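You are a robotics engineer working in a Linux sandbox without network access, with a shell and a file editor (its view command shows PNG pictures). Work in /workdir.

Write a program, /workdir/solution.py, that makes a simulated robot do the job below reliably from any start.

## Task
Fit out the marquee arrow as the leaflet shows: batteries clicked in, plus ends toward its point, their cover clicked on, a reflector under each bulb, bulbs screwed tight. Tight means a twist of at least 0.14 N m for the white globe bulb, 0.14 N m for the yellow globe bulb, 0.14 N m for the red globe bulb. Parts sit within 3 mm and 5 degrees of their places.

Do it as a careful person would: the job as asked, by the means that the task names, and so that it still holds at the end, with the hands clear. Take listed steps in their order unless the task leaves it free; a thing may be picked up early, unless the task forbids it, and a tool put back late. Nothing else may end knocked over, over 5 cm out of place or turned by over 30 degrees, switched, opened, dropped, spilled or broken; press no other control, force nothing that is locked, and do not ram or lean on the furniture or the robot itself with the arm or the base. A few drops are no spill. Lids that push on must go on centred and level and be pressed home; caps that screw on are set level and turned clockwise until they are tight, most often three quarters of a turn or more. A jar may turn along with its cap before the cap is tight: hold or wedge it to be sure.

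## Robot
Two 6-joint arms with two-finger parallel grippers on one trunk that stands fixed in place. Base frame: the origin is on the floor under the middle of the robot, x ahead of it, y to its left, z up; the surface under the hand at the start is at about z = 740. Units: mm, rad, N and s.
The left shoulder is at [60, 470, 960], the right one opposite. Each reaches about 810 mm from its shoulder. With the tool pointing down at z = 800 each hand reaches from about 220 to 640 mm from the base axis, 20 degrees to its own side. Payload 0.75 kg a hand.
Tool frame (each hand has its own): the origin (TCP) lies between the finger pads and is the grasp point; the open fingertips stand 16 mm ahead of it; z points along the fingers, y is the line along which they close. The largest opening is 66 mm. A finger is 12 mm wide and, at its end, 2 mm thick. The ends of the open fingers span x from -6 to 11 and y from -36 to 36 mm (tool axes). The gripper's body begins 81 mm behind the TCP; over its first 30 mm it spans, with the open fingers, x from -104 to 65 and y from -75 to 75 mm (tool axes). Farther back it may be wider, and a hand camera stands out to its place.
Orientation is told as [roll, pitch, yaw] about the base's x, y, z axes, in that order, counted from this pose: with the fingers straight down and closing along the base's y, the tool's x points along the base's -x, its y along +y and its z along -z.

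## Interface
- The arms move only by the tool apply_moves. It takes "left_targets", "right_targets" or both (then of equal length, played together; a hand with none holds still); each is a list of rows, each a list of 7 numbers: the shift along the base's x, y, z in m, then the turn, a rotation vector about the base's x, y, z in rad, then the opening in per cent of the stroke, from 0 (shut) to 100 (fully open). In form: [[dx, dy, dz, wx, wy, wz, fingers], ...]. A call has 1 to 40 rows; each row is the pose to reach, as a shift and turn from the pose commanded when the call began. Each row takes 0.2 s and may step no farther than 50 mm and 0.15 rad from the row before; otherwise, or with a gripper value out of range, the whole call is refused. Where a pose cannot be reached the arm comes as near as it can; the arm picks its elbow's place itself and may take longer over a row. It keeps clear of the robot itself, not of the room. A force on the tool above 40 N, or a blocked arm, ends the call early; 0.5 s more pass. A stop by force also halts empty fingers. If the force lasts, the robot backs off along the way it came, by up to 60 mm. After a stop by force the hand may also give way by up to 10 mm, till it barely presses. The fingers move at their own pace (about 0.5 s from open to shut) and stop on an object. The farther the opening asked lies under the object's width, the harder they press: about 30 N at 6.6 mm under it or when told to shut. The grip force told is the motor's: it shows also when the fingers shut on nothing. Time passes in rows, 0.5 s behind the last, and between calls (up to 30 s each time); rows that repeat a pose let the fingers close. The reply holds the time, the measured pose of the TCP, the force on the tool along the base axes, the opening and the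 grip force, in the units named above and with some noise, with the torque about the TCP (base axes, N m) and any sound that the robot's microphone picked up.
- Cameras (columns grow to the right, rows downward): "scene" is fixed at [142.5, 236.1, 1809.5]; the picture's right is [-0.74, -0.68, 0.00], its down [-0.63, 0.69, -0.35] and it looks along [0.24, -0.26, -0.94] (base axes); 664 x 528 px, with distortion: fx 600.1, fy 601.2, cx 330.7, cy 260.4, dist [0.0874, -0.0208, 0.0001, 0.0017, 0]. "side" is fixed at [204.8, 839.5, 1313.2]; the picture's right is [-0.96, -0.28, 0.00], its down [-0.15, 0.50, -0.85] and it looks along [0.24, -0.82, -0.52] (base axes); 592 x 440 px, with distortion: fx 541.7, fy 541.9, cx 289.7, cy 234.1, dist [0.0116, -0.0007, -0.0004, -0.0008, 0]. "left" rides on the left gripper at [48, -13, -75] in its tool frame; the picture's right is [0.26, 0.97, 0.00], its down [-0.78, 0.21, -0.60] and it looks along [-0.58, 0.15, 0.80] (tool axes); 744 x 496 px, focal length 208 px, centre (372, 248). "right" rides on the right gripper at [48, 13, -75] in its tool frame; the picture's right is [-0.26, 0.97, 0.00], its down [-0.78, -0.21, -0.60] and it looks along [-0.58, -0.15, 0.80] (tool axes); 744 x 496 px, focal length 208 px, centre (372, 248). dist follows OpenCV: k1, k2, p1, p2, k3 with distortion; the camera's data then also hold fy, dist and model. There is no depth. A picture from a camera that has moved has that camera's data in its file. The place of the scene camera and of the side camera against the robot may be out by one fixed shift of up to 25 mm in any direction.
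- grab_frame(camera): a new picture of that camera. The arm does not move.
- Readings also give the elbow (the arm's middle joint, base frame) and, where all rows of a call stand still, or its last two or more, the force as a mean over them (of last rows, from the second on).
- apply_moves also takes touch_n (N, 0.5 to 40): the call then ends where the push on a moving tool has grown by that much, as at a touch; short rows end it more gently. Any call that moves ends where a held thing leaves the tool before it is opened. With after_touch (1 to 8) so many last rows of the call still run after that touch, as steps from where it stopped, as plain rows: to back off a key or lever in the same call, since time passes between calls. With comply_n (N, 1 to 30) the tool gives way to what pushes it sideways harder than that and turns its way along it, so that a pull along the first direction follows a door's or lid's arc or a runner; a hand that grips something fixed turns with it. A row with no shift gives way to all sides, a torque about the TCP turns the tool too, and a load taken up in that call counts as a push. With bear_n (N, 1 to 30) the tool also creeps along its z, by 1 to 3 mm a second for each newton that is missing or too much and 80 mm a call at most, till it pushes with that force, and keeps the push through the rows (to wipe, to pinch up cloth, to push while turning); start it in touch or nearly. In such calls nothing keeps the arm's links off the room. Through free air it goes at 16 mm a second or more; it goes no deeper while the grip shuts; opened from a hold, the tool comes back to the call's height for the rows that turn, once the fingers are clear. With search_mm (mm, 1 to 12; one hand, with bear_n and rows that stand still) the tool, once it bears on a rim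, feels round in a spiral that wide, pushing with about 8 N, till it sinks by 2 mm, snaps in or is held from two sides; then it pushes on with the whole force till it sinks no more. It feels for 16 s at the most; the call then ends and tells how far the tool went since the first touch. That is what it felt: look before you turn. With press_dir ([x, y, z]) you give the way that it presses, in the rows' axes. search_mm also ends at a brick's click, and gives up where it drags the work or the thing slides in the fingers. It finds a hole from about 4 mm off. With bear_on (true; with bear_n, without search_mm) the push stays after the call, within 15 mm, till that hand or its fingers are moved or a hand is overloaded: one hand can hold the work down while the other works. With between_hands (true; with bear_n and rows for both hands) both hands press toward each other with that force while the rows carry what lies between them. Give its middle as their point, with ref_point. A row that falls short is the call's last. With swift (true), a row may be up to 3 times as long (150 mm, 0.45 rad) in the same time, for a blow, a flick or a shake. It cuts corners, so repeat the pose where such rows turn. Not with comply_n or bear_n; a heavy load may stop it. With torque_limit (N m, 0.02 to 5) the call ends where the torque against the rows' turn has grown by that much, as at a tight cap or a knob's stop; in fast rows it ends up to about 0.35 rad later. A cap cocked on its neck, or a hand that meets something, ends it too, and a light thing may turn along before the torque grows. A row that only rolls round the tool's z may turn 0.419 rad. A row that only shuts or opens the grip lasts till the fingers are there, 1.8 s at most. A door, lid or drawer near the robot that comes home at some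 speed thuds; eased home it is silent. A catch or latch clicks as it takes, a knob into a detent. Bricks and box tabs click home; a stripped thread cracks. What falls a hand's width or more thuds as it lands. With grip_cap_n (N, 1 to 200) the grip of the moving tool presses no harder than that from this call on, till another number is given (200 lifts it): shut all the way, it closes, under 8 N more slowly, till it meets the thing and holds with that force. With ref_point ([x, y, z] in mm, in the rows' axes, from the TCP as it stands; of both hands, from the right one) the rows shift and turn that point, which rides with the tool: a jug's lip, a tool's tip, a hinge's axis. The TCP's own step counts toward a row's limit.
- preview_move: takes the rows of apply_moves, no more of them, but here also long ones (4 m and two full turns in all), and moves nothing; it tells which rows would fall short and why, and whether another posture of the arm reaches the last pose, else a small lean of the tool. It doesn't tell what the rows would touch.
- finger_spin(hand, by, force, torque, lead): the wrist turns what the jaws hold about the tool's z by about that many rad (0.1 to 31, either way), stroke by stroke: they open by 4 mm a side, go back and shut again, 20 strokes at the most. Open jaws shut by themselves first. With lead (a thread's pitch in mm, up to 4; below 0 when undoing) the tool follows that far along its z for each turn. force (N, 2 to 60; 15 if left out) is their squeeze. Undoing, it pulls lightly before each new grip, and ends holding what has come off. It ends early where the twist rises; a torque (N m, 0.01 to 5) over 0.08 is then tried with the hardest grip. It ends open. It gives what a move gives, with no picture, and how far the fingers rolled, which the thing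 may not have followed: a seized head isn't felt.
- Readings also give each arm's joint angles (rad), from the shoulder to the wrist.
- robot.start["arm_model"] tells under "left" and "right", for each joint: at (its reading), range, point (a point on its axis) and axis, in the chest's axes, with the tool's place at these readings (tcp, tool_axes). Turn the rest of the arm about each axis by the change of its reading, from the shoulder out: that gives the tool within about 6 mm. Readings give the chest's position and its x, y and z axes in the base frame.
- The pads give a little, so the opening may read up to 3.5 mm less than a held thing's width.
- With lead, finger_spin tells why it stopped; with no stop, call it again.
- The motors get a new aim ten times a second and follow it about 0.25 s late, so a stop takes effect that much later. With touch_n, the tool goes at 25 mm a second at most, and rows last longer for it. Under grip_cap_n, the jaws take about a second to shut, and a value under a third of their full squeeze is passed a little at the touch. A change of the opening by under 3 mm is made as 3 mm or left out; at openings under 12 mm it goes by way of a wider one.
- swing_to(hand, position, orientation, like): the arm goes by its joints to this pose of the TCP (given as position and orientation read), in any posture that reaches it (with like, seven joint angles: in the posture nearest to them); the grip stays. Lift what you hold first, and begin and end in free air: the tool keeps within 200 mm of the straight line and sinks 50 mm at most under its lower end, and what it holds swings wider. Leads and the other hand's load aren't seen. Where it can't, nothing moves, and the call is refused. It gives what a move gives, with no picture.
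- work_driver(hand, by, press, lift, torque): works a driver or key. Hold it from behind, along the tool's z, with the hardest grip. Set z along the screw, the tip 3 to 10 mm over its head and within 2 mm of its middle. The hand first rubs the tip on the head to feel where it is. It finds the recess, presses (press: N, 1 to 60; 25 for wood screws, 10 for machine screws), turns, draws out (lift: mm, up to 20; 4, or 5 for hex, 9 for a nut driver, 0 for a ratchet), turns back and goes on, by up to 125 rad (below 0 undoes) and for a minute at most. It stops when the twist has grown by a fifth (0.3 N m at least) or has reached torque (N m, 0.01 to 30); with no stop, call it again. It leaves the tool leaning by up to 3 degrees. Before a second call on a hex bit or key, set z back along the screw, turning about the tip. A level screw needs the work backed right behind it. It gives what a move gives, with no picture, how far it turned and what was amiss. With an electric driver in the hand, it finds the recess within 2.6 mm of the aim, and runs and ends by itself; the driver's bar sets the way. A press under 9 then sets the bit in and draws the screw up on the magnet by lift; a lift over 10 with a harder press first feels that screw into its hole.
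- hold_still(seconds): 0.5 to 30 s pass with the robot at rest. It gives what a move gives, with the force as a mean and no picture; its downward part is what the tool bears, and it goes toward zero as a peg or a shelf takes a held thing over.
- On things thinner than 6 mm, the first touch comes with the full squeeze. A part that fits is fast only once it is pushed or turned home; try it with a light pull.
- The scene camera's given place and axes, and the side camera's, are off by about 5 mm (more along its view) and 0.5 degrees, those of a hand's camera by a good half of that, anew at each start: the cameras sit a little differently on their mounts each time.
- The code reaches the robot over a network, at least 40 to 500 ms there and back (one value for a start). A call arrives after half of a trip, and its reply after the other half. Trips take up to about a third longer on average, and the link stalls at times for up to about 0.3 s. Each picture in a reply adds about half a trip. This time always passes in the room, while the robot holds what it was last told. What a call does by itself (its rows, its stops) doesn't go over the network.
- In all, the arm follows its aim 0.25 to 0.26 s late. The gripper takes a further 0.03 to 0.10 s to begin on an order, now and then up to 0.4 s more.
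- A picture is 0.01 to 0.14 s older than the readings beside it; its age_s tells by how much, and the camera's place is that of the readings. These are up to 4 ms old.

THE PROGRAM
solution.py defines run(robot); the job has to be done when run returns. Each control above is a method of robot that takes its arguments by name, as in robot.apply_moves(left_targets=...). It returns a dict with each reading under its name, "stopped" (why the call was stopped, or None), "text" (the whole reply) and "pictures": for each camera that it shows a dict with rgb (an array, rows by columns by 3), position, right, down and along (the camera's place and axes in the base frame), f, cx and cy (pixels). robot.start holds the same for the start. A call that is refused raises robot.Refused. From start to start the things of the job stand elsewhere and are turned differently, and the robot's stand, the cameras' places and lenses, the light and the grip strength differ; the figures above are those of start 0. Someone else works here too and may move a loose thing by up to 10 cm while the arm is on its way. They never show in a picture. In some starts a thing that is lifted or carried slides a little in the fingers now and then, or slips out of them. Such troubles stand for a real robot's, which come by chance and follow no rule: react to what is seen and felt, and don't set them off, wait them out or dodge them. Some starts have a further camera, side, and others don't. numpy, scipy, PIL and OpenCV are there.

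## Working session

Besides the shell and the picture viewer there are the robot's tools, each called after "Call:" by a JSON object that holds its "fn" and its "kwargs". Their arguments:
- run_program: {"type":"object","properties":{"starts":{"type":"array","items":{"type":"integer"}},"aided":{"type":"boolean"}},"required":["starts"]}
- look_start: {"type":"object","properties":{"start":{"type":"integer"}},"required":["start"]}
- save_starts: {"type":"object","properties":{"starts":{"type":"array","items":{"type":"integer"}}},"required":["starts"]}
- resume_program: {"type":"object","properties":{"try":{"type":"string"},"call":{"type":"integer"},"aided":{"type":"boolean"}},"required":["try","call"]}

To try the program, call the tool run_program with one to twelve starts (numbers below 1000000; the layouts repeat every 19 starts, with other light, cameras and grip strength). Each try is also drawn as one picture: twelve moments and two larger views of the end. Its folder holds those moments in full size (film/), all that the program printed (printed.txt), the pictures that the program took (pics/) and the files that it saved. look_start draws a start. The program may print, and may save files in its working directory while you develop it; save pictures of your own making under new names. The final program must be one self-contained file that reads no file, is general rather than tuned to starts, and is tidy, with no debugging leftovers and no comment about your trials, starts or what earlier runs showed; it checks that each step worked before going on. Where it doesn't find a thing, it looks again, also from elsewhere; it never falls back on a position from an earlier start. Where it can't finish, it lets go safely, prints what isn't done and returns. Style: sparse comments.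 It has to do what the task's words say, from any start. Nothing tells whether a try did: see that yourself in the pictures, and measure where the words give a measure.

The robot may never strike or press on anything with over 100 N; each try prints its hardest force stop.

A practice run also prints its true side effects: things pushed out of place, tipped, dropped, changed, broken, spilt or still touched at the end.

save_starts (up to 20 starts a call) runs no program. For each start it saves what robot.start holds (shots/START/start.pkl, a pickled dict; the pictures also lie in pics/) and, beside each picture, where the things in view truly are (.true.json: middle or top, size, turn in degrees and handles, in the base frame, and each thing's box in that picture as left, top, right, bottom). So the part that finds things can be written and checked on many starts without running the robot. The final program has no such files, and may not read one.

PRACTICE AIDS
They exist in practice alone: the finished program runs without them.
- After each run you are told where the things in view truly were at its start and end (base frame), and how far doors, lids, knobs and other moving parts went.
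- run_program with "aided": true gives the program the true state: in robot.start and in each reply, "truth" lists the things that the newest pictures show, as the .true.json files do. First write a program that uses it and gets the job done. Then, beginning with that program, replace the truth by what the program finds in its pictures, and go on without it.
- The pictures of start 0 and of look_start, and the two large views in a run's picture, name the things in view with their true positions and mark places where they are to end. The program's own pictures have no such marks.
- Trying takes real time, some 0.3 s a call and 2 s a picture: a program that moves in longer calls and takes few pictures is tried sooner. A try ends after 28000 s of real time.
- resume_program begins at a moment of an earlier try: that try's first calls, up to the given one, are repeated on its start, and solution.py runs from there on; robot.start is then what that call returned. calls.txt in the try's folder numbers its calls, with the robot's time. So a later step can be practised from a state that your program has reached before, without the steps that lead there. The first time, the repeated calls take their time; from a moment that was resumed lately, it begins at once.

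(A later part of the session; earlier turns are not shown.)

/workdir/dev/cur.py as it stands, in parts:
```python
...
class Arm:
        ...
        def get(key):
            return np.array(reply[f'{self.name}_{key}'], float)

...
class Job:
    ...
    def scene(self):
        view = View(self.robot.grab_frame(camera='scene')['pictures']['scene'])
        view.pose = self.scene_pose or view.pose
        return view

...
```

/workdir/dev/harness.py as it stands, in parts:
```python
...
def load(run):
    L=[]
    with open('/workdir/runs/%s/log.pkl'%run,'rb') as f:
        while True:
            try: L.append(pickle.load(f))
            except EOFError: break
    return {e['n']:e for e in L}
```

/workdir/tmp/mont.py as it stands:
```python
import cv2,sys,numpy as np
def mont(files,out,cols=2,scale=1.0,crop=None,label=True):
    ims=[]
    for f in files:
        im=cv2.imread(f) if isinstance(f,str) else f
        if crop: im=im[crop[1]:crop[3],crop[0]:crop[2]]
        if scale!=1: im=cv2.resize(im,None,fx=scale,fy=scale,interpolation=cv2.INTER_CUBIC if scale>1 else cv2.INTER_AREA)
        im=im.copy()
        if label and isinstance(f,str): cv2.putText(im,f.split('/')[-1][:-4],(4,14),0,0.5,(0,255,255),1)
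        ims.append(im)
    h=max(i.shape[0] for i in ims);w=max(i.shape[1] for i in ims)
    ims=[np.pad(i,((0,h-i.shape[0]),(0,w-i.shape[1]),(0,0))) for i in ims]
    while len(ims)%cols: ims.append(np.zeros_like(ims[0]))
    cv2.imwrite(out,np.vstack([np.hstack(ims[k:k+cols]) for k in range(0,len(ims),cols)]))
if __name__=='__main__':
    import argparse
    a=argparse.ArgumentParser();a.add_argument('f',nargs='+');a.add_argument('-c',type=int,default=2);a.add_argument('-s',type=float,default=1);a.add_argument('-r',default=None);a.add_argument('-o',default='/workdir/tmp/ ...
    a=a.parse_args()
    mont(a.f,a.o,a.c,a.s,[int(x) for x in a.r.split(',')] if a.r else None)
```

```bash
cd /workdir && cat src/f_bench.py; W=200 ./trc 031_start48 | grep -n -i -E "white|listed" | cut -c1-200 | head -70
```

```text
# --------------------------------------------------------------- the bench

BATTERY_SEAT, COVER_SEAT, BULB_SEAT, THREAD, PITCH = 15.0, 16.0, 48.0, 9.0, 3.0
RACK, IN_RACK = (70, 100, 45), RACK_TOP + 25
MARGIN = 0.06  # room kept under a point of the hand, per mm that it lies from the tool's origin
ALL_WAYS = unit(np.array(list(np.ndindex(3, 3, 3))) - 1.0)
LYING = Pose([0, 0, 0], rot_y(math.pi / 2))
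# Balls, as x, y, z and radius in its own frame, that together hold a part.
BALLS = {'battery': [[0, 0, z, 7.5] for z in range(-20, 21, 5)],
         'reflector': [[r * math.cos(a), r * math.sin(a), z, 5] for a in ROUND[::2] for r, z in ((20, 12), (12, 5))],
         'cover': ([[x, y, 4, 6] for x in range(-28, 29, 7) for y in range(-24, 25, 8)]
                   + [[x, 0, 15, 6] for x in range(-10, 11, 5)]),
         **dict.fromkeys(BULBS, [[0, 0, 0, GLOBE], [0, 0, -19, 9.5], [0, 0, -27, 6.5], [0, 0, -32, 6.5]])}


class Part:
    def __init__(self, kind, pose, eye=None, score=1.0):
        self.kind, self.pose, self.eye, self.score = kind, pose, eye, score

    def near(self, pose, within):
        return norm((self.pose.p - pose.p)[:2]) < within

    def in_line(self, pose, within):
        """Whether that pose lies on the line of sight along which the part was seen."""
        return norm(np.cross(unit(self.pose.p - self.eye), pose.p - self.eye)) < within

    @property
    def surface(self):
        balls = self.balls
        return np.vstack([balls[:, :3] + balls[:, 3:] * way for way in ALL_WAYS])

    @property
    def balls(self):
        balls = np.array(BALLS[self.kind], float)
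        return np.c_[self.pose(balls[:, :3]), balls[:, 3]]


class Awkward(Trouble):
    """The held part has to be laid down and taken anew."""


class Missing(Trouble):
    def __init__(self, part, complaint='is not where it was seen'):
        super().__init__(f'the {part.kind} {complaint}')
        self.part = part


@lru_cache(None)
def gripper_points(opening):
    """Points on the fingers, the gripper's body and the camera, in the tool frame."""
    points = []
    for back in (0, 3, 7, 12, 18, 25, 33, 42, 52, 65, 85):
        for x in np.linspace(max(-1.6 - 0.36 * back, -27), min(8 + 0.2 * back + 0.5 * max(0, back - 50), 27), 3):
            for y in (0.1 * back, min(2.4 + 0.426 * back, 28)):
                points += [[x, side * (opening / 2 + y), FINGERTIP - back] for side in (1, -1)]
    points += [[x, y, -81] for x in np.linspace(-104, 65, 12) for y in np.linspace(-75, 75, 11) if min(abs(x), abs(y)) < 46]
    points += [[x, y, -111] for x in (-108, 70) for y in np.linspace(-45, 45, 7)]
    return np.array(points + [[x, y, -68] for x in (40, 60) for y in (-28, -14, 0, 14, 28)])


def cells(points):
    """Columns and rows of points in the maps."""
    return ((np.asarray(points)[..., :2] - GRID[0, 0]) / PIXEL)[..., ::-1]


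def stamp(heights, corners, top, filled=True):
    layer, polygon = np.zeros_like(heights), [np.int32(cells(corners) * 16)]
    if filled:
        cv2.fillPoly(layer, polygon, top, shift=4)
    else:
        cv2.polylines(layer, polygon, True, top, 2, shift=4)
    np.maximum(heights, layer, out=heights)


def stamp_ball(heights, centre, radius):
    column, row = cells(centre).round().astype(int)
    window = slice(max(row - 12, 0), max(row + 13, 0)), slice(max(column - 12, 0), max(column + 13, 0))
    rise = radius ** 2 - ((GRID[window] - centre[:2]) ** 2).sum(-1)
    heights[window] = np.maximum(heights[window], (centre[2] + np.sqrt(np.abs(rise))) * (rise > 0))


def widened(heights, margin):
    size = 2 * round(margin / PIXEL) + 1
    return cv2.dilate(heights, cv2.getStructuringElement(cv2.MORPH_ELLIPSE, (size, size)))


def headroom(heights, poses, points):
    """For each pose, how far the lowest of the points that ride on it is above what lies under it."""
    world = np.einsum('nij,kj->nki', [pose.R for pose in poses], points) + np.array([pose.p for pose in poses])[:, None]
    return (world[..., 2] - MARGIN * np.linalg.norm(points, axis=1) - sample(heights, cells(world).round())).min(1)


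class Bench:
    """What is known of the table: trays, clutter, the arrow with its fitted parts, and loose parts."""

    def __init__(self, arrow, trays, clutter):
        self.arrow = self.home = arrow
        self.loose, self.fitted, self.begun = [], set(), None
        corners = np.vstack([trays[name](rectangle(*TRAYS[name])) for name in trays] + [arrow(lifted(OUTLINE, 0))])
        self.known = cv2.convexHull(np.float32(corners[:, :2]))[:, 0].astype(float)
        self.inside = np.float32(depth_inside(self.known, GRID))
        clutter = np.uint8((clutter > 0) & (self.inside < -5))
        depth = cv2.distanceTransform(clutter, cv2.DIST_L2, 3) * PIXEL
        self.clutter = np.float32(TABLE + np.minimum(30 + 1.4 * depth, 150) * clutter)
        self.set_trays(trays)

    def set_trays(self, trays):
        self.trays, self.ground = trays, self.clutter.copy()
        for name, tray in trays.items():
            stamp(self.ground, tray(rectangle(*TRAYS[name])), TRAY_FLOOR)
            stamp(self.ground, tray(rectangle(*np.subtract(TRAYS[name], 2))), TRAY_RIM, filled=False)
        stamp(self.ground, trays['right'](rectangle(*RACK)), RACK_TOP)

    def racked(self, centre):
        """Whether a globe at that point belongs to a bulb that stands in a hole of the rack."""
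        return box(RACK[0] - 12, RACK[1] - 12, RACK[2])(*self.trays['right'].inv(centre)[:2]) and abs(centre[2] - IN_RACK) < 4

    @staticmethod
    def seat(kind, k):
        """Where a part belongs, in the arrow's frame."""
        if kind == 'battery':
            return LYING.shifted(HOLDER + [0, (0, SLOT_PITCH, -SLOT_PITCH)[k], BATTERY_SEAT])
        if kind == 'cover':
            return Pose(HOLDER + COVER_SEAT * UP)
        return Pose(SOCKETS[k] + UP * (FLOOR if kind == 'reflector' else BULB_SEAT))

    @property
    def filled(self):
        """The seats that have a part in them, home or not."""
        return self.fitted | ({self.begun} - {None})

    def ground_at(self, point):
        return float(sample(self.ground, cells([point]).round())[0])

    def serves(self, states, arm, point, reach):
        """Whether the arm can press down on that point of the arrow, in each of the arrow's states."""
        world = placed(states, point)
        near = np.linalg.norm((world - arm.chain.base.p)[..., :2], axis=-1) < reach
        return (near & (world[..., 0] > PLATE_FRONT + 78) & (sample(self.inside, cells(world)) > 0))[..., 0]

    def overhang(self, states):
        """How far each corner of the arrow lies beyond what is known to be table."""
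        return -sample(self.inside, cells(placed(states, OUTLINE)))

    def at_home(self, states, shift, turn):
        change = states - state_of(self.home)
        return (np.linalg.norm(change[..., :2], axis=-1) < shift) & (np.abs(wrap(change[..., 2])) < turn)

    def heights(self, without=None, arrow=True, walls=True):
        heights, outline = self.ground.copy(), self.arrow(lifted(OUTLINE, 0))
        parts = [part for part in self.loose if arrow or depth_inside(outline, part.pose.p) < -12]
        if arrow:
            stamp(heights, outline, ARROW_FOOT + FLOOR)
            stamp(heights, outline, ARROW_FOOT + WALL_TOP * walls, filled=False)
            for half, middle, top in ((29, 0, 8), (8, -21, 22), (8, 21, 22)):
                stamp(heights, self.arrow(rectangle(half, 28.5, HOLDER[0] + middle)), ARROW_FOOT + top)
            for socket in SOCKETS:
                stamp(heights, self.arrow(arc(socket, SOCKET_RADIUS, ROUND, None)[0]), ARROW_FOOT + SOCKET_TOP)
            parts += [Part(kind, self.arrow * self.seat(kind, k)) for kind, k in self.fitted]
        for part in parts:
            if part is not without:
                for ball in part.balls:
                    stamp_ball(heights, ball[:3], ball[3])
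        return heights


# -------------------------------------------------------- moving the arrow

RIM = np.vstack([segment(a, b, out, int(norm(b - a) / 12) + 2, None)[0] for a, b, _, out in walls()])
WEIGHT_CENTRE, SAFE_OVERHANG, MOST_OVERHANG = vec(-10, 0, 0), 70, 125


def state_of(arrow):
    return vec(*arrow.p[:2], arrow.yaw)


def placed(states, points):
    """Where points of the arrow lie in each state."""
    x, y, yaw = np.moveaxis(np.asarray(states)[..., None], -2, 0)
    c, s, (u, v) = np.cos(yaw), np.sin(yaw), np.atleast_2d(points).T[:2]
    return lifted(np.stack([x + c * u - s * v, y + s * u + c * v], -1), TABLE)


def drag_load(before, after):
    """Force and moment about its origin that slide the arrow, per unit of friction, in its own frame."""
    feet = lifted(OUTLINE, 0)
    ways = unit((before.inv * after)(feet) - feet)
    return ways.mean(0), np.cross(feet, ways).mean(0)[2]


class Routes:
    """The ways along which the arrow can slide over the table from where it is. A state is x, y, yaw."""

    STEP = vec(10, 10, math.radians(7.5))
    LEVER = vec(1, 1, 160)

    def __init__(self, bench):
        self.bench, self.start = bench, state_of(bench.arrow)
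        blocked = (bench.heights(arrow=False) > TABLE + 1) | (GRID[..., 0] < PLATE_FRONT - 10)
        blocked |= bench.inside < np.where(GRID[..., 0] > bench.known[:, 0].mean(), -60, -MOST_OVERHANG)
        self.gaps = cv2.distanceTransform(np.uint8(~blocked), cv2.DIST_L2, 5) * PIXEL - 1
        self.least = min(6.0, float(self.gap(self.start)) - 2)
        counts = vec(30, 24, 24).astype(int)
        axes = [np.arange(-n, n + (k < 2)) for k, n in enumerate(counts)]
        self.states = self.start + np.stack(np.meshgrid(*axes, indexing='ij'), -1) * self.STEP
        gap = np.stack([self.gap(states) for states in self.states])
        beyond = np.stack([bench.overhang(states).max(-1) for states in self.states]) - SAFE_OVERHANG
        toll = np.where(gap >= self.least, 1 + (np.maximum(0, 25 - gap) / 9) ** 2 + np.maximum(0, beyond) / 12, np.inf)
        toll[[0, -1]] = toll[:, [0, -1]] = np.inf
        index, links = np.arange(toll.size).reshape(toll.shape), []
        for step in np.array(list(np.ndindex(3, 3, 3))[14:]) - 1:
            cost = norm(step * self.STEP * self.LEVER) * (toll + np.roll(toll, step, (0, 1, 2))) / 2
            links.append([a[np.isfinite(cost)] for a in (cost, index, np.roll(index, step, (0, 1, 2)))])
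        cost, a, b = (np.concatenate(column) for column in zip(*links))
        self.links = np.r_[cost, cost], np.r_[a, b], np.r_[b, a]
        self.states, self.toll = self.states.reshape(-1, 3), toll.ravel()
        self.costs, self.before = self.spread(np.where(index == index[tuple(counts)], 0, np.inf).ravel())

    def spread(self, prices):
        """For each state the least sum of a way's cost and the price at its end; and the next state on it."""
        count, ends, (cost, a, b) = len(prices), np.flatnonzero(np.isfinite(prices)), self.links
        graph = csr_matrix((np.r_[cost, prices[ends] + 1], (np.r_[a, np.full(len(ends), count)], np.r_[b, ends])),
                           shape=(count + 1,) * 2)
        return [column[:count] for column in csgraph.dijkstra(graph, indices=count, return_predecessors=True)]

    def gap(self, states):
        """The arrow's distance from other things; below zero where it might tip off the table."""
        held = sample(self.bench.inside, cells(placed(states, WEIGHT_CENTRE)))[..., 0] > 25
        return np.where(held, sample(self.gaps, cells(placed(states, RIM))).min(-1), -99)

    def toward(self, goals):
        """Ways to the first of some sets of states, with an eye on the later ones; the best way first."""
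        prices = np.zeros(len(self.states))
        for goal in goals[:0:-1]:
            if np.isfinite(self.costs[goal]).any():
                prices = np.where(goal, prices + 3 * self.toll, np.inf)
                prices = np.minimum(prices, self.spread(prices)[0] + 250)
        total = np.where(goals[0], self.costs + prices + 10 * self.toll, np.inf)
        while np.isfinite(total.min()):
            end = int(np.argmin(total))
            total[np.linalg.norm((self.states - self.states[end]) * self.LEVER, axis=1) < 25] = np.inf
            corners = self.corners(end)
            P('route', np.array(corners).round(2).tolist())  #D
            legs = [np.linspace(a, b, int(norm((b - a) * self.LEVER) / 9) + 2)[1:] for a, b in zip(corners, corners[1:])]
            yield [self.bench.arrow] + [flat(*state, ARROW_FOOT) for leg in legs for state in leg]

    def corners(self, end):
        way = [end]
        while self.before[way[-1]] < len(self.states):
            way.append(self.before[way[-1]])
        way = self.states[way[::-1]]
        way[:, 2] = np.unwrap(way[:, 2])
        gaps, corners, k = self.gap(way), [way[0]], 0
        while k < len(way) - 1:
            k = next(n for n in range(len(way) - 1, k, -1) if n == k + 1 or self.direct(way[k:n + 1], gaps[k:n + 1]))
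            corners.append(way[k])
        return corners

    def direct(self, way, gaps):
        wanted = np.minimum(np.interp(np.linspace(0, 1, 40), np.linspace(0, 1, len(gaps)), gaps) - 3, 16)
        return bool((self.gap(np.linspace(way[0], way[-1], 40)) >= np.maximum(wanted, self.least - 1)).all())
4:[32] listed battery [425. 295. 751.] 1.05 TRUE [428, 295, 751] y-90 t0
5:[32] listed battery [425. 366. 751.] 1.04 TRUE [428, 365, 751] y90 t0
6:[32] listed battery [426. 435. 751.] 1.04 TRUE [428, 435, 751] y-90 t0
7:[32] listed reflector [510. 365. 744.] 1 TRUE [513, 365, 752] y90 t0
8:[32] listed reflector [510. 443. 744.] 1 TRUE [513, 443, 752] y90 t0
9:[32] listed white [534. -344. 784.] 1 TRUE [538, -345, 775] y90 t0
10:[32] listed reflector [510. 287. 744.] 1 TRUE [513, 287, 752] y90 t0
11:[32] listed reflector [604. 323. 744.] 0.994 TRUE [608, 323, 752] y90 t0
12:[32] listed reflector [604. 407. 744.] 0.994 TRUE [608, 407, 752] y90 t0
13:[32] listed cover [459. -306. 744.] 0.977 TRUE [463, -307, 754] y-90 t0
14:[32] listed white [520. -161. 759.] 0.929 TRUE [523, -164, 766] y90 t156
15:[32] listed yellow [625. -379. 784.] 0.915 TRUE [628, -379, 775] y90 t0
16:[32] listed yellow [535. -265. 784.] 0.879 TRUE [538, -265, 775] y90 t0
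17:[32] listed red [625. -306. 784.] 0.824 TRUE [628, -305, 775] y90 t0
190:[309] listed white [534. -344. 784.] 1 TRUE [538, -345, 775] y90 t0
191:[309] listed reflector [423. 329. 744.] 1 TRUE [425, 329, 755] y108 t0
192:[309] listed reflector [508. 288. 744.] 0.995 TRUE [512, 287, 752] y90 t0
193:[309] listed reflector [603. 323. 744.] 0.96 TRUE [607, 323, 752] y90 t0
194:[309] listed reflector [603. 407. 744.] 0.949 TRUE [607, 407, 752] y90 t0
195:[309] listed white [520. -161. 759.] 0.931 TRUE [523, -164, 766] y90 t156
196:[309] listed yellow [625. -379. 784.] 0.907 TRUE [628, -379, 775] y90 t0
197:[309] listed yellow [535. -265. 784.] 0.89 TRUE [538, -265, 775] y90 t0
198:[309] listed red [623. -305. 784.] 0.795 TRUE [628, -305, 775] y90 t0
360:[682] checkpoint ('white', 1)
400:[794] seated white 1 [0.01 0.58 0.71 0. 0. -0.] 1 36 TRUE [402, -29, 780] y-88 t1
401:[794] checkpoint ('white', 0)
419:[830] TROUBLE the white is not where it was seen
423:[833] listed white [686. 61. 758.] 0.919 TRUE [689, 53, 755] y28 t69
428:[834] listed white [686. 61. 758.] 0.919 TRUE [689, 53, 755] y28 t69
433:[835] listed white [687. 61. 758.] 0.919 TRUE [689, 53, 755] y28 t69
438:[836] listed white [687. 61. 758.] 0.919 TRUE [689, 53, 755] y28 t69
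443:[837] listed white [687. 61. 758.] 0.919 TRUE [689, 53, 755] y28 t69
448:[838] listed white [686. 61. 758.] 0.92 TRUE [689, 53, 755] y28 t69
453:[839] listed white [687. 61. 758.] 0.919 TRUE [689, 53, 755] y28 t69
458:[840] listed white [687. 61. 758.] 0.92 TRUE [689, 53, 755] y28 t69
461:[840] GAVE UP a bulb is out of reach [('white', 0)]
```

```bash
cd /workdir && W=200 ./trc 031_start48 | sed -n 355,425p | cut -c1-200; ls runs/031_start48 runs/031_start48/pics | head -30; ls runs/031_start48/pics | grep scene
```

```text
[668] stopped: stopped in row 13 (right hand): the torque grew by the amount asked; the commanded pose is now the measured one
[668] turn 5.74 1.54 [-1.05 -0.13 -0.76] [-2.9 -2.4 -0.3] [0.09 -0.25 -0.34] 38.4
[678] tighten [-0.33 -0.22 -0.05 0.24 0.22 0.23 0.21 0.24 0.23 0.3] 0.11 -1.25
[682] arrow [-1.16 -0.16 0.19 0.47 0.07 -9.37] 0.846 165
[682] seated yellow 2 [0.27 0.03 -0.36 0.01 -0. 0.01] 1 36 TRUE [453, -62, 781] y-60 t0
[682] checkpoint ('white', 1)
[682] route [[444.95, 9.62, -2.17], [414.95, -20.38, -2.04]]
[682] pull left (array([-1.8 , -45.55, 25.]), 2.0000888986069337e-06) 6 6
[685] arrow [0.11 -0.05 0.3 -0.5 1.61 -1.59] 0.896 112
[688] pinch 2.8 [-0.17 -0.06 -0.24] TRUE [448, 9, 752] y-124 t0
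[689] raise 6 2.1 [10.5 -11.9 -13.3]
[690] raise 8 2 [12.5 -15.1 -14.6]
[691] raise 9.5 4.09 [2. -2.6 -13.6]
[692] slid 9.5 [0.21 -1.65 9.72 -0.01 0. 0.01] [-8. 13.1 -7.] [0.01 0.18 -0.11] 3.4
[698] scene arrow (array([411.21, -22.47, -2.04]), 0.8463768115942029) had [415.31 -21.98 -2.04] TRUE [414, -22, 752] y-117 t0
[700] globe [533.71 -344.82 784.38] from [-0.48 -0.43 0.41] 1 36 TRUE [537, -345, 775] y90 t0
[700] grasp [533.71 -344.82 789.38] slant 2e-06 axis in hand [0. 0. -1.] True
[703] near [0.3 0.01 -0.3] 1 36
[706] settled [-0.04 -0.26 -0.69]
[707] gripped 37.2 13.6 [-0.36 -0.54 -0.5]
[709] held [0.4 0.07 4.41] [0. -0. -1.] moved [0.9 -0.38 -0.09 -0.01 0.04 -0.01] 1 23
[712] held [0.38 0.13 4.55] [0. -0. -1.] moved [-0.02 0.06 0.13 -0.01 0.03 -0.01] 1 23
[712] arrow [-0.03 0.81 0.37 3.05 1.51 -0.97] 0.865 134
[714] held [0.41 0.14 4.49] [0. -0. -1.] moved [0.03 0.01 -0.06 -0. 0. -0.] 0.957 22
[714] arrow [-0.04 -0.15 0.32 3.51 1.44 -0.65] 0.948 145
[718] peck 0 [-0.09 0.85 9.15] [-4. -5.8 3.7]
[721] turn 5.74 5.73 [-0.9 -0.63 -3.73] [7.9 10. 1.3] [-0.02 0.26 0.09] 36.9
[727] arrow [-0.31 -0.98 0.35 2.93 0.85 -2.91] 0.852 132
[727] regrip [0.04 0.06 6.51] 0.909 30 TRUE [412, -25, 787] y-45 t0
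[734] turn 5.74 5.73 [-1.14 -1.3 -3.41] [4.4 3.6 -5.3] [0.04 -0.09 0.13] 35
[742] arrow [-1.02 -0.93 0.37 3.02 1.75 -3.26] 0.935 144
[742] regrip [-0.02 0.06 3.78] 1 34 TRUE [411, -26, 785] y-14 t0
[748] turn 5.74 5.73 [-1.4 -1.9 -3.75] [4.9 6.4 0.8] [0.05 0.17 0.12] 36.9
[754] arrow [-1.2 -1.79 0.29 2.82 0.87 -6.25] 0.865 128
[754] regrip [0.07 0.06 1.11] 0.969 31 TRUE [410, -28, 782] y18 t0
[759] stopped: stopped in row 13 (right hand): the torque grew by the amount asked; the commanded pose is now the measured one
[759] turn 5.74 1.74 [-6.54 -0.4 -0.77] [-1.1 -3.3 -3.4] [0.17 -0.33 -0.33] 36.6
[771] tighten [-0.26 -0.11 0.05 0.24 0.23 0.2 0.24 0.24 0.25 0.15 0.22 0.28] 0.12 -1.04
[777] arrow weak 0.0753 11
[777] arrow [-6.97 -1.99 -0.44 2.35 -7.06 -130.74] 0.854 117
[777] regrip [0.08 0.76 0.51] 0.909 30 TRUE [403, -29, 780] y-85 t1
[781] stopped: stopped in row 3 (right hand): the torque grew by the amount asked; the commanded pose is now the measured one
[781] turn 5.74 0.0384 [-0.36 0.45 -0.29] [1.6 1.2 0.7] [0.03 -0.05 -0.31] 37.2
[790] tighten [-0.29 -0.19 -0.05 0.2 0.24 0.23 0.28 0.26 0.45] 0.12 -2.78
[794] arrow [-0.54 0. -0.26 1.72 -6.65 -41.43] 0.826 128
[794] seated white 1 [0.01 0.58 0.71 0. 0. -0.] 1 36 TRUE [402, -29, 780] y-88 t1
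[794] checkpoint ('white', 0)
[794] route [[401.1, -27.5, -2.23], [411.1, -27.5, -2.23], [431.1, 22.5, -1.7], [431.1, 32.5, -1.31], [431.1, 42.5, -1.18], [441.1, 42.5, -1.05], [531.1, -17.5, 0.13], [521.1, -37.5, 0.26]]
[794] pull left (array([-9.84, -45.55, 26.98]), 0.5000000000036611) 44 57
[798] arrow [0.12 1.61 0.17 -3.27 -2.97 -10.19] 0.805 103
[802] pinch 2.8 [0.5 -0.05 0.95] TRUE [404, -28, 752] y-128 t1
[803] raise 6 2.09 [5.1 -5.2 -10.5]
[804] raise 8 3.49 [0.6 0.1 -11.4]
[806] slid 8 [1.21 -5.19 11.2 -0.02 -0.01 -0.03] [-9.6 14.4 -4.6] [-0.29 -0.07 -0.05] 2.8
[812] scene arrow (array([499.38, -2.72, -0.35]), 0.8702064896755162) had [501.16 -2.22 -0.32] TRUE [503, -2, 752] y-20 t0
[812] route [[499.38, -2.72, -0.35], [509.38, -12.72, 0.17], [509.38, -32.72, 0.3]]
[812] pull right (array([-45.92, -45.55, 25.]), 2.0000888986069337e-06) 14 14
[815] arrow [0.55 0.68 0.23 1.05 1.47 3.19] 0.728 110
[818] pinch 2.8 [1.67 0.19 1.61] TRUE [503, -2, 752] y-20 t0
[819] raise 6 1.5 [2.8 3.9 -11.8]
[820] raise 8 2.91 [8.6 11.3 -14.1]
[821] slid 8 [3.41 -1.97 2.56 -0. 0.01 -0.01] [15.7 13.8 -13.2] [-0.24 0. -0.24] 2.8
[828] scene arrow (array([513.83, -35.07, 0.29]), 0.9349112426035503) had [513.16 -35.02 0.29] TRUE [516, -35, 752] y17 t0
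[830] globe [522.31 -134.09 800.13] from [1.97 26.84 41.6] 0.48 12 TRUE [518, -34, 781] y57 t0
[830] TROUBLE the white is not where it was seen
[830] checkpoint trouble
[833] scene arrow (array([513.63, -35.07, 0.29]), 0.9585798816568047) had [513.83 -35.07 0.29] TRUE [516, -35, 752] y17 t0
[833] trays [0.4 0.19 3.14] [-2.07 0.33 -0.01]
[833] listed white [686. 61. 758.] 0.919 TRUE [689, 53, 755] y28 t69
[833] TROUBLE a bulb is out of reach
[833] checkpoint trouble
runs/031_start48:
calls.txt
ck
cur.py.txt
film
film.png
log.pkl
pics
printed.txt
solution.py
trace.txt

runs/031_start48/pics:
000_left.json
000_left.png
000_right.json
000_right.png
000_scene.json
000_scene.png
000_side.json
000_side.png
004_scene.json
004_scene.png
007_left.json
007_left.png
009_left.json
009_left.png
012_left.json
012_left.png
014_left.json
000_scene.json
000_scene.png
004_scene.json
004_scene.png
041_scene.json
041_scene.png
058_scene.json
058_scene.png
272_scene.json
272_scene.png
348_scene.json
348_scene.png
412_scene.json
412_scene.png
451_scene.json
451_scene.png
752_scene.json
752_scene.png
869_scene.json
869_scene.png
885_scene.json
885_scene.png
890_scene.json
890_scene.png
891_scene.json
891_scene.png
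892_scene.json
892_scene.png
893_scene.json
893_scene.png
894_scene.json
894_scene.png
895_scene.json
895_scene.png
896_scene.json
896_scene.png
897_scene.json
897_scene.png
```

```bash
cd /workdir && cat > tmp/m48.py <<'E'
import cv2, numpy as np
ns=['451','752','869','885','890']
ims=[cv2.imread(f'runs/031_start48/pics/{n}_scene.png') for n in ns]
ims.append(cv2.imread('runs/031_start48/pics/000_side.png'))
ims=[cv2.resize(i,(664,528)) for i in ims]
for i,n in zip(ims,ns): cv2.putText(i,n,(5,20),0,0.7,(0,0,255),2)
cv2.imwrite('tmp/v.png',np.vstack([np.hstack(ims[:3]),np.hstack(ims[3:])]))
E
./py tmp/m48.py; tail -15 runs/031_start48/printed.txt | cut -c1-400
```

```text
Trying again: the reflector cannot be put in as it is held
Trying again: the white is not where it was seen
Trying again: a bulb is out of reach
Trying again: a bulb is out of reach
Trying again: a bulb is out of reach
Trying again: a bulb is out of reach
Trying again: a bulb is out of reach
Trying again: a bulb is out of reach
Trying again: a bulb is out of reach
Trying again: a bulb is out of reach
```

View /workdir/tmp/v.png

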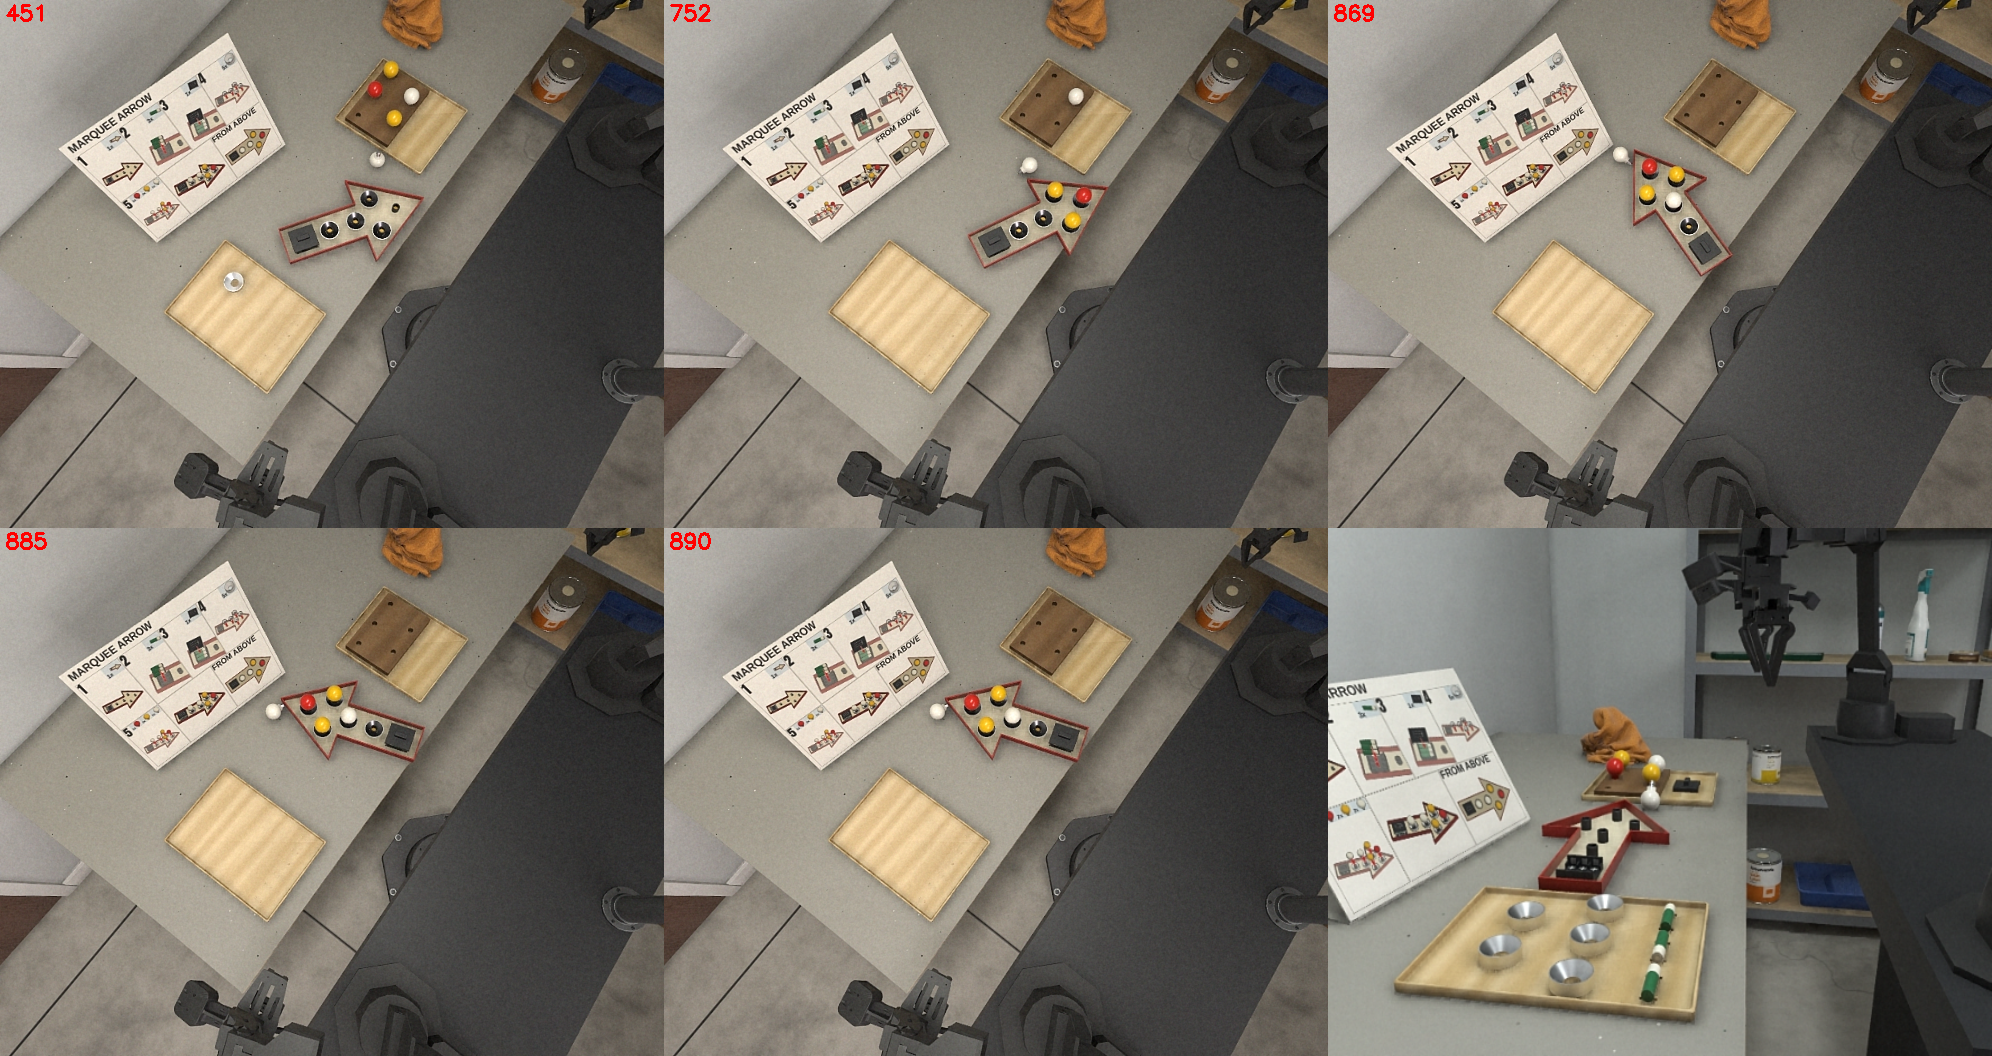

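```bash
cd /workdir && cat dev/off.py | head -60; cat tmp/slips.py
```

```text
import sys;sys.path.insert(0,'/workdir/dev');sys.path.insert(0,'/workdir/tmp')
from cur import *
import cur
from harness import load,unpack,Un
from mont import mont
np.set_printoptions(linewidth=220,suppress=True,precision=2)
class Fake:
    def __init__(s,L): s.start=unpack(L[min(L)]['r']);s.L=L
    def grab_frame(s,camera): return unpack(s.L[s.n]['r'])
def hand_view(fake,arm,n):
    k=max(k for k in fake.L if k<n and arm.name+'_position' in fake.L[k]['r']);arm.read(fake.L[k]['r']);fake.n=n;arm.robot=fake
    return arm.look()
def pics(L,cam): return [n for n,e in L.items() if e['name']=='grab_frame' and e['kw']['camera']==cam]
def bgr(v): return v.rgb[...,::-1].clip(0,255).astype(np.uint8).copy()
def draw(v,model,pose,im=None,s=1,col=(0,255,0)):
    if im is None: im=cv2.resize(bgr(v),None,fx=s,fy=s,interpolation=cv2.INTER_CUBIC)
    for places,*_ in model(pose.inv(v.pose.p)):
        for uv in v.project(pose(places)): cv2.circle(im,tuple((((uv+.5)*s-.5)*8).round().astype(int)),6,col,-1,cv2.LINE_AA,3)
    return im
def ck(run,n): return Un(open(f'/workdir/runs/{run}/ck/{n}.pkl','rb')).load()
from off import *
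import glob,os
for d in sorted(glob.glob('/workdir/runs/02[4-9]*')):
    run=os.path.basename(d)
    try: L=load(run)
    except Exception as e: continue
    ks=sorted(L)
    for i,n in enumerate(ks):
        r=L[n]['r']
        if isinstance(r,dict) and r.get('stopped') and 'left the tool' in r['stopped']:
            h='left' if 'left hand' in r['stopped'] else 'right'
            prev=[L[k]['r'][h+'_width'] for k in ks[:i] if h+'_width' in L[k]['r']][-1]
            nxt=[L[k]['r'][h+'_width'] for k in ks[i+1:] if h+'_width' in L[k]['r']][:2]
            print(run,n,h,'before',prev,'at',r[h+'_width'],'next',nxt,np.round(r[h+'_position']),r['stopped'][:18])
```

```bash
cd /workdir && cat > tmp/wb.py <<'E'
from off import *
L=load('031_start48')
last=None
for n in sorted(L):
    r=L[n]['r']
    t=r.get('truth') if isinstance(r,dict) else None
    if not t: continue
    if last is None: print(t[0] if isinstance(t,list) else t)
    s=[]
    for o in t:
        nm=o.get('name','')
        p=o.get('middle') or o.get('top') or o.get('position')
        if 'white' in nm and p is not None and p[1]>-250 and p[2]<775: s.append((nm,np.round(p).tolist(),o.get('tilt')))
    ar=[(np.round(o.get('middle') or o.get('top')).tolist(),o.get('turn')) for o in t if 'arrow' in o.get('name','')]
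    if s and s!=last: print(n,L[n]['name'],s,ar)
    last=s or last or []
E
./py tmp/wb.py | cut -c1-250 | head -40
```

```text
{'name': 'red marquee arrow', 'centre': [575.0, 42.0, 752.0], 'size': [380.0, 230.0, 25.0], 'yaw': -91.0, 'tilt': 0, 'foot_top_z': [740.0, 765.0]}AttributeError: 'NoneType' object has no attribute 'rint'

The above exception was the direct cause of the following exception:

Traceback (most recent call last):
  File "/workdir/tmp/wb.py", line 14, in <module>
    ar=[(np.round(o.get('middle') or o.get('top')).tolist(),o.get('turn')) for o in t if 'arrow' in o.get('name','')]
         ~~~~~~~~^^^^^^^^^^^^^^^^^^^^^^^^^^^^^^^^^
TypeError: loop of ufunc does not support argument 0 of type NoneType which has no callable rint method
```

```bash
cd /workdir && sed -i "s/o.get('middle') or o.get('top') or o.get('position')/o['centre']/; s/o.get('middle') or o.get('top')/o['centre']/; s/o.get('turn')/o['yaw']/" tmp/wb.py && ./py tmp/wb.py | cut -c1-250 | head -40; W=150 ./trc 031_start48 | grep -E "checkpoint|route" | cut -c1-150
```

```text
{'name': 'red marquee arrow', 'centre': [575.0, 42.0, 752.0], 'size': [380.0, 230.0, 25.0], 'yaw': -91.0, 'tilt': 0, 'foot_top_z': [740.0, 765.0]}
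0 start [('white globe bulb', [523.0, -164.0, 766.0], 156)] [([575.0, 42.0, 752.0], -91.0)]
363 apply_moves [('white globe bulb', [513.0, -157.0, 763.0], 180)] [([449.0, 25.0, 757.0], -99.0)]
622 apply_moves [('white globe bulb', [530.0, -117.0, 755.0], 69)] [([450.0, 12.0, 752.0], -123.0)]
805 apply_moves [('white globe bulb', [664.0, -47.0, 755.0], 69)] [([488.0, 6.0, 758.0], -29.0)]
806 apply_moves [('white globe bulb', [692.0, -34.0, 755.0], 69)] [([506.0, -3.0, 758.0], -19.0)]
821 apply_moves [('white globe bulb', [689.0, 53.0, 755.0], 69)] [([516.0, -34.0, 754.0], 17.0)]
[32] checkpoint ('battery', 0)
[32] route [[572.46, 41.7, -1.59], [532.46, 1.7, -0.93]]
[82] checkpoint ('battery', 1)
[190] checkpoint ('battery', 2)
[224] checkpoint ('cover', 0)
[224] route [[538.14, 14.86, -0.89], [518.14, 24.86, 0.29]]
[263] checkpoint ('reflector', 0)
[286] checkpoint ('reflector', 1)
[301] checkpoint trouble
[332] checkpoint ('reflector', 2)
[354] checkpoint ('reflector', 3)
[354] route [[517.28, 24.03, 0.28], [437.28, 44.03, -1.16], [427.28, 34.03, -1.29], [457.28, 24.03, -2.07]]
[395] checkpoint ('reflector', 4)
[395] route [[447.65, 25.43, -1.78], [457.65, 15.43, -2.17]]
[427] checkpoint ('red', 4)
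[498] checkpoint ('yellow', 3)
[609] checkpoint ('yellow', 2)
[682] checkpoint ('white', 1)
[682] route [[444.95, 9.62, -2.17], [414.95, -20.38, -2.04]]
[794] checkpoint ('white', 0)
[794] route [[401.1, -27.5, -2.23], [411.1, -27.5, -2.23], [431.1, 22.5, -1.7], [431.1, 32.5, -1.31], [431.1, 42.5, -1.18], [441.1, 42.5, -1.05], [531
[812] route [[499.38, -2.72, -0.35], [509.38, -12.72, 0.17], [509.38, -32.72, 0.3]]
[830] checkpoint trouble
[833] checkpoint trouble
[834] checkpoint trouble
[835] checkpoint trouble
[836] checkpoint trouble
[837] checkpoint trouble
[838] checkpoint trouble
[839] checkpoint trouble
[840] checkpoint trouble
```

```bash
cd /workdir && ls shots | tr '\n' ' '; cat > tmp/lay.py <<'E'
import json,glob,os
for s in range(19):
    f=glob.glob(f'shots/{s}/pics/*scene.true.json')
    if not f: continue
    t=json.load(open(f[0]))
    t=t if isinstance(t,list) else t.get('things',t)
    print(s,[(o['name'][:5],[int(v) for v in o['centre']],o['tilt']) for o in t if ('bulb' in o['name'] and 'rack' not in o['name'] and (abs(o['centre'][2]-775)>2 or o['tilt']>3))], [([int(v) for v in o['centre'][:2]],o['yaw']) for o in t if 'arrow' in o['name'] and 'leaf' not in o['name']][:1], [(o['name'][:12],[int(v) for v in o['centre'][:2]]) for o in t if 'tray' in o['name']])
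E
./py tmp/lay.py | cut -c1-260
```

```text
0 1 10 11 12 13 14 15 16 17 18 2 3 4 5 6 7 8 9 0 [('white', [690, -273, 755], 69), ('bulb ', [488, -355, 749], 0)] [([523, -23], -95.0)] [('bulb tray', [488, -355])]
1 [('red g', [543, -223, 755], 69)] [([446, 20], -93.0)] [('reflector tr', [388, 365])]
2 [('bulb ', [446, -353, 749], 0)] [([457, 23], -178.0)] [('bulb tray', [446, -353])]
3 [('white', [649, -268, 755], 69)] [([463, -20], -90.0)] [('reflector tr', [451, 341])]
4 [('white', [550, -263, 755], 69), ('red g', [627, -331, 762], 112), ('bulb ', [388, -355, 749], 0)] [([413, -20], -90.0)] [('bulb tray', [388, -355])]
5 [('white', [345, -291, 759], 69)] [([418, -21], -89.0)] [('reflector tr', [388, 315])]
6 [('white', [622, -233, 766], 156)] [([514, 31], -92.0)] [('reflector tr', [442, 415])]
7 [('white', [648, -305, 755], 69), ('red g', [555, -215, 755], 69)] [([431, 21], -88.0)] [('reflector tr', [393, 375])]
8 [('red g', [625, -283, 755], 69)] [([448, -83], -166.0)] [('reflector tr', [450, 253])]
9 [('white', [651, -500, 755], 69), ('bulb ', [498, -402, 749], 0)] [([532, -72], 87.0)] [('bulb tray', [498, -402])]
10 [('white', [523, -165, 766], 156)] [([575, 41], -91.0)] [('reflector tr', [538, 365])]
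11 [('white', [464, -154, 755], 69), ('red g', [425, -225, 759], 69), ('bulb ', [490, -308, 749], 0)] [([492, 47], 180.0)] [('bulb tray', [490, -308])]
12 [('white', [636, -259, 755], 69)] [([462, 35], -94.0)] [('reflector tr', [444, 398])]
13 [('white', [681, -369, 755], 69), ('bulb ', [486, -460, 749], 0)] [([527, -133], -90.0)] [('bulb tray', [486, -460])]
14 [('red g', [601, -189, 755], 69)] [([454, -16], -169.0)] [('reflector tr', [443, 343])]
15 [('white', [727, -312, 755], 69), ('red g', [448, -208, 766], 112), ('bulb ', [488, -305, 749], 0)] [([508, 11], 172.0)] [('bulb tray', [488, -305])]
16 [('red g', [688, -272, 755], 69), ('bulb ', [438, -255, 749], 0)] [([472, 77], -85.0)] [('bulb tray', [438, -255])]
17 [('white', [362, -289, 766], 112)] [([429, 44], -90.0)] [('reflector tr', [396, 383])]
18 [('white', [560, -434, 755], 69), ('bulb ', [388, -405, 749], 0)] [([453, -77], -91.0)] [('bulb tray', [388, -405])]
```

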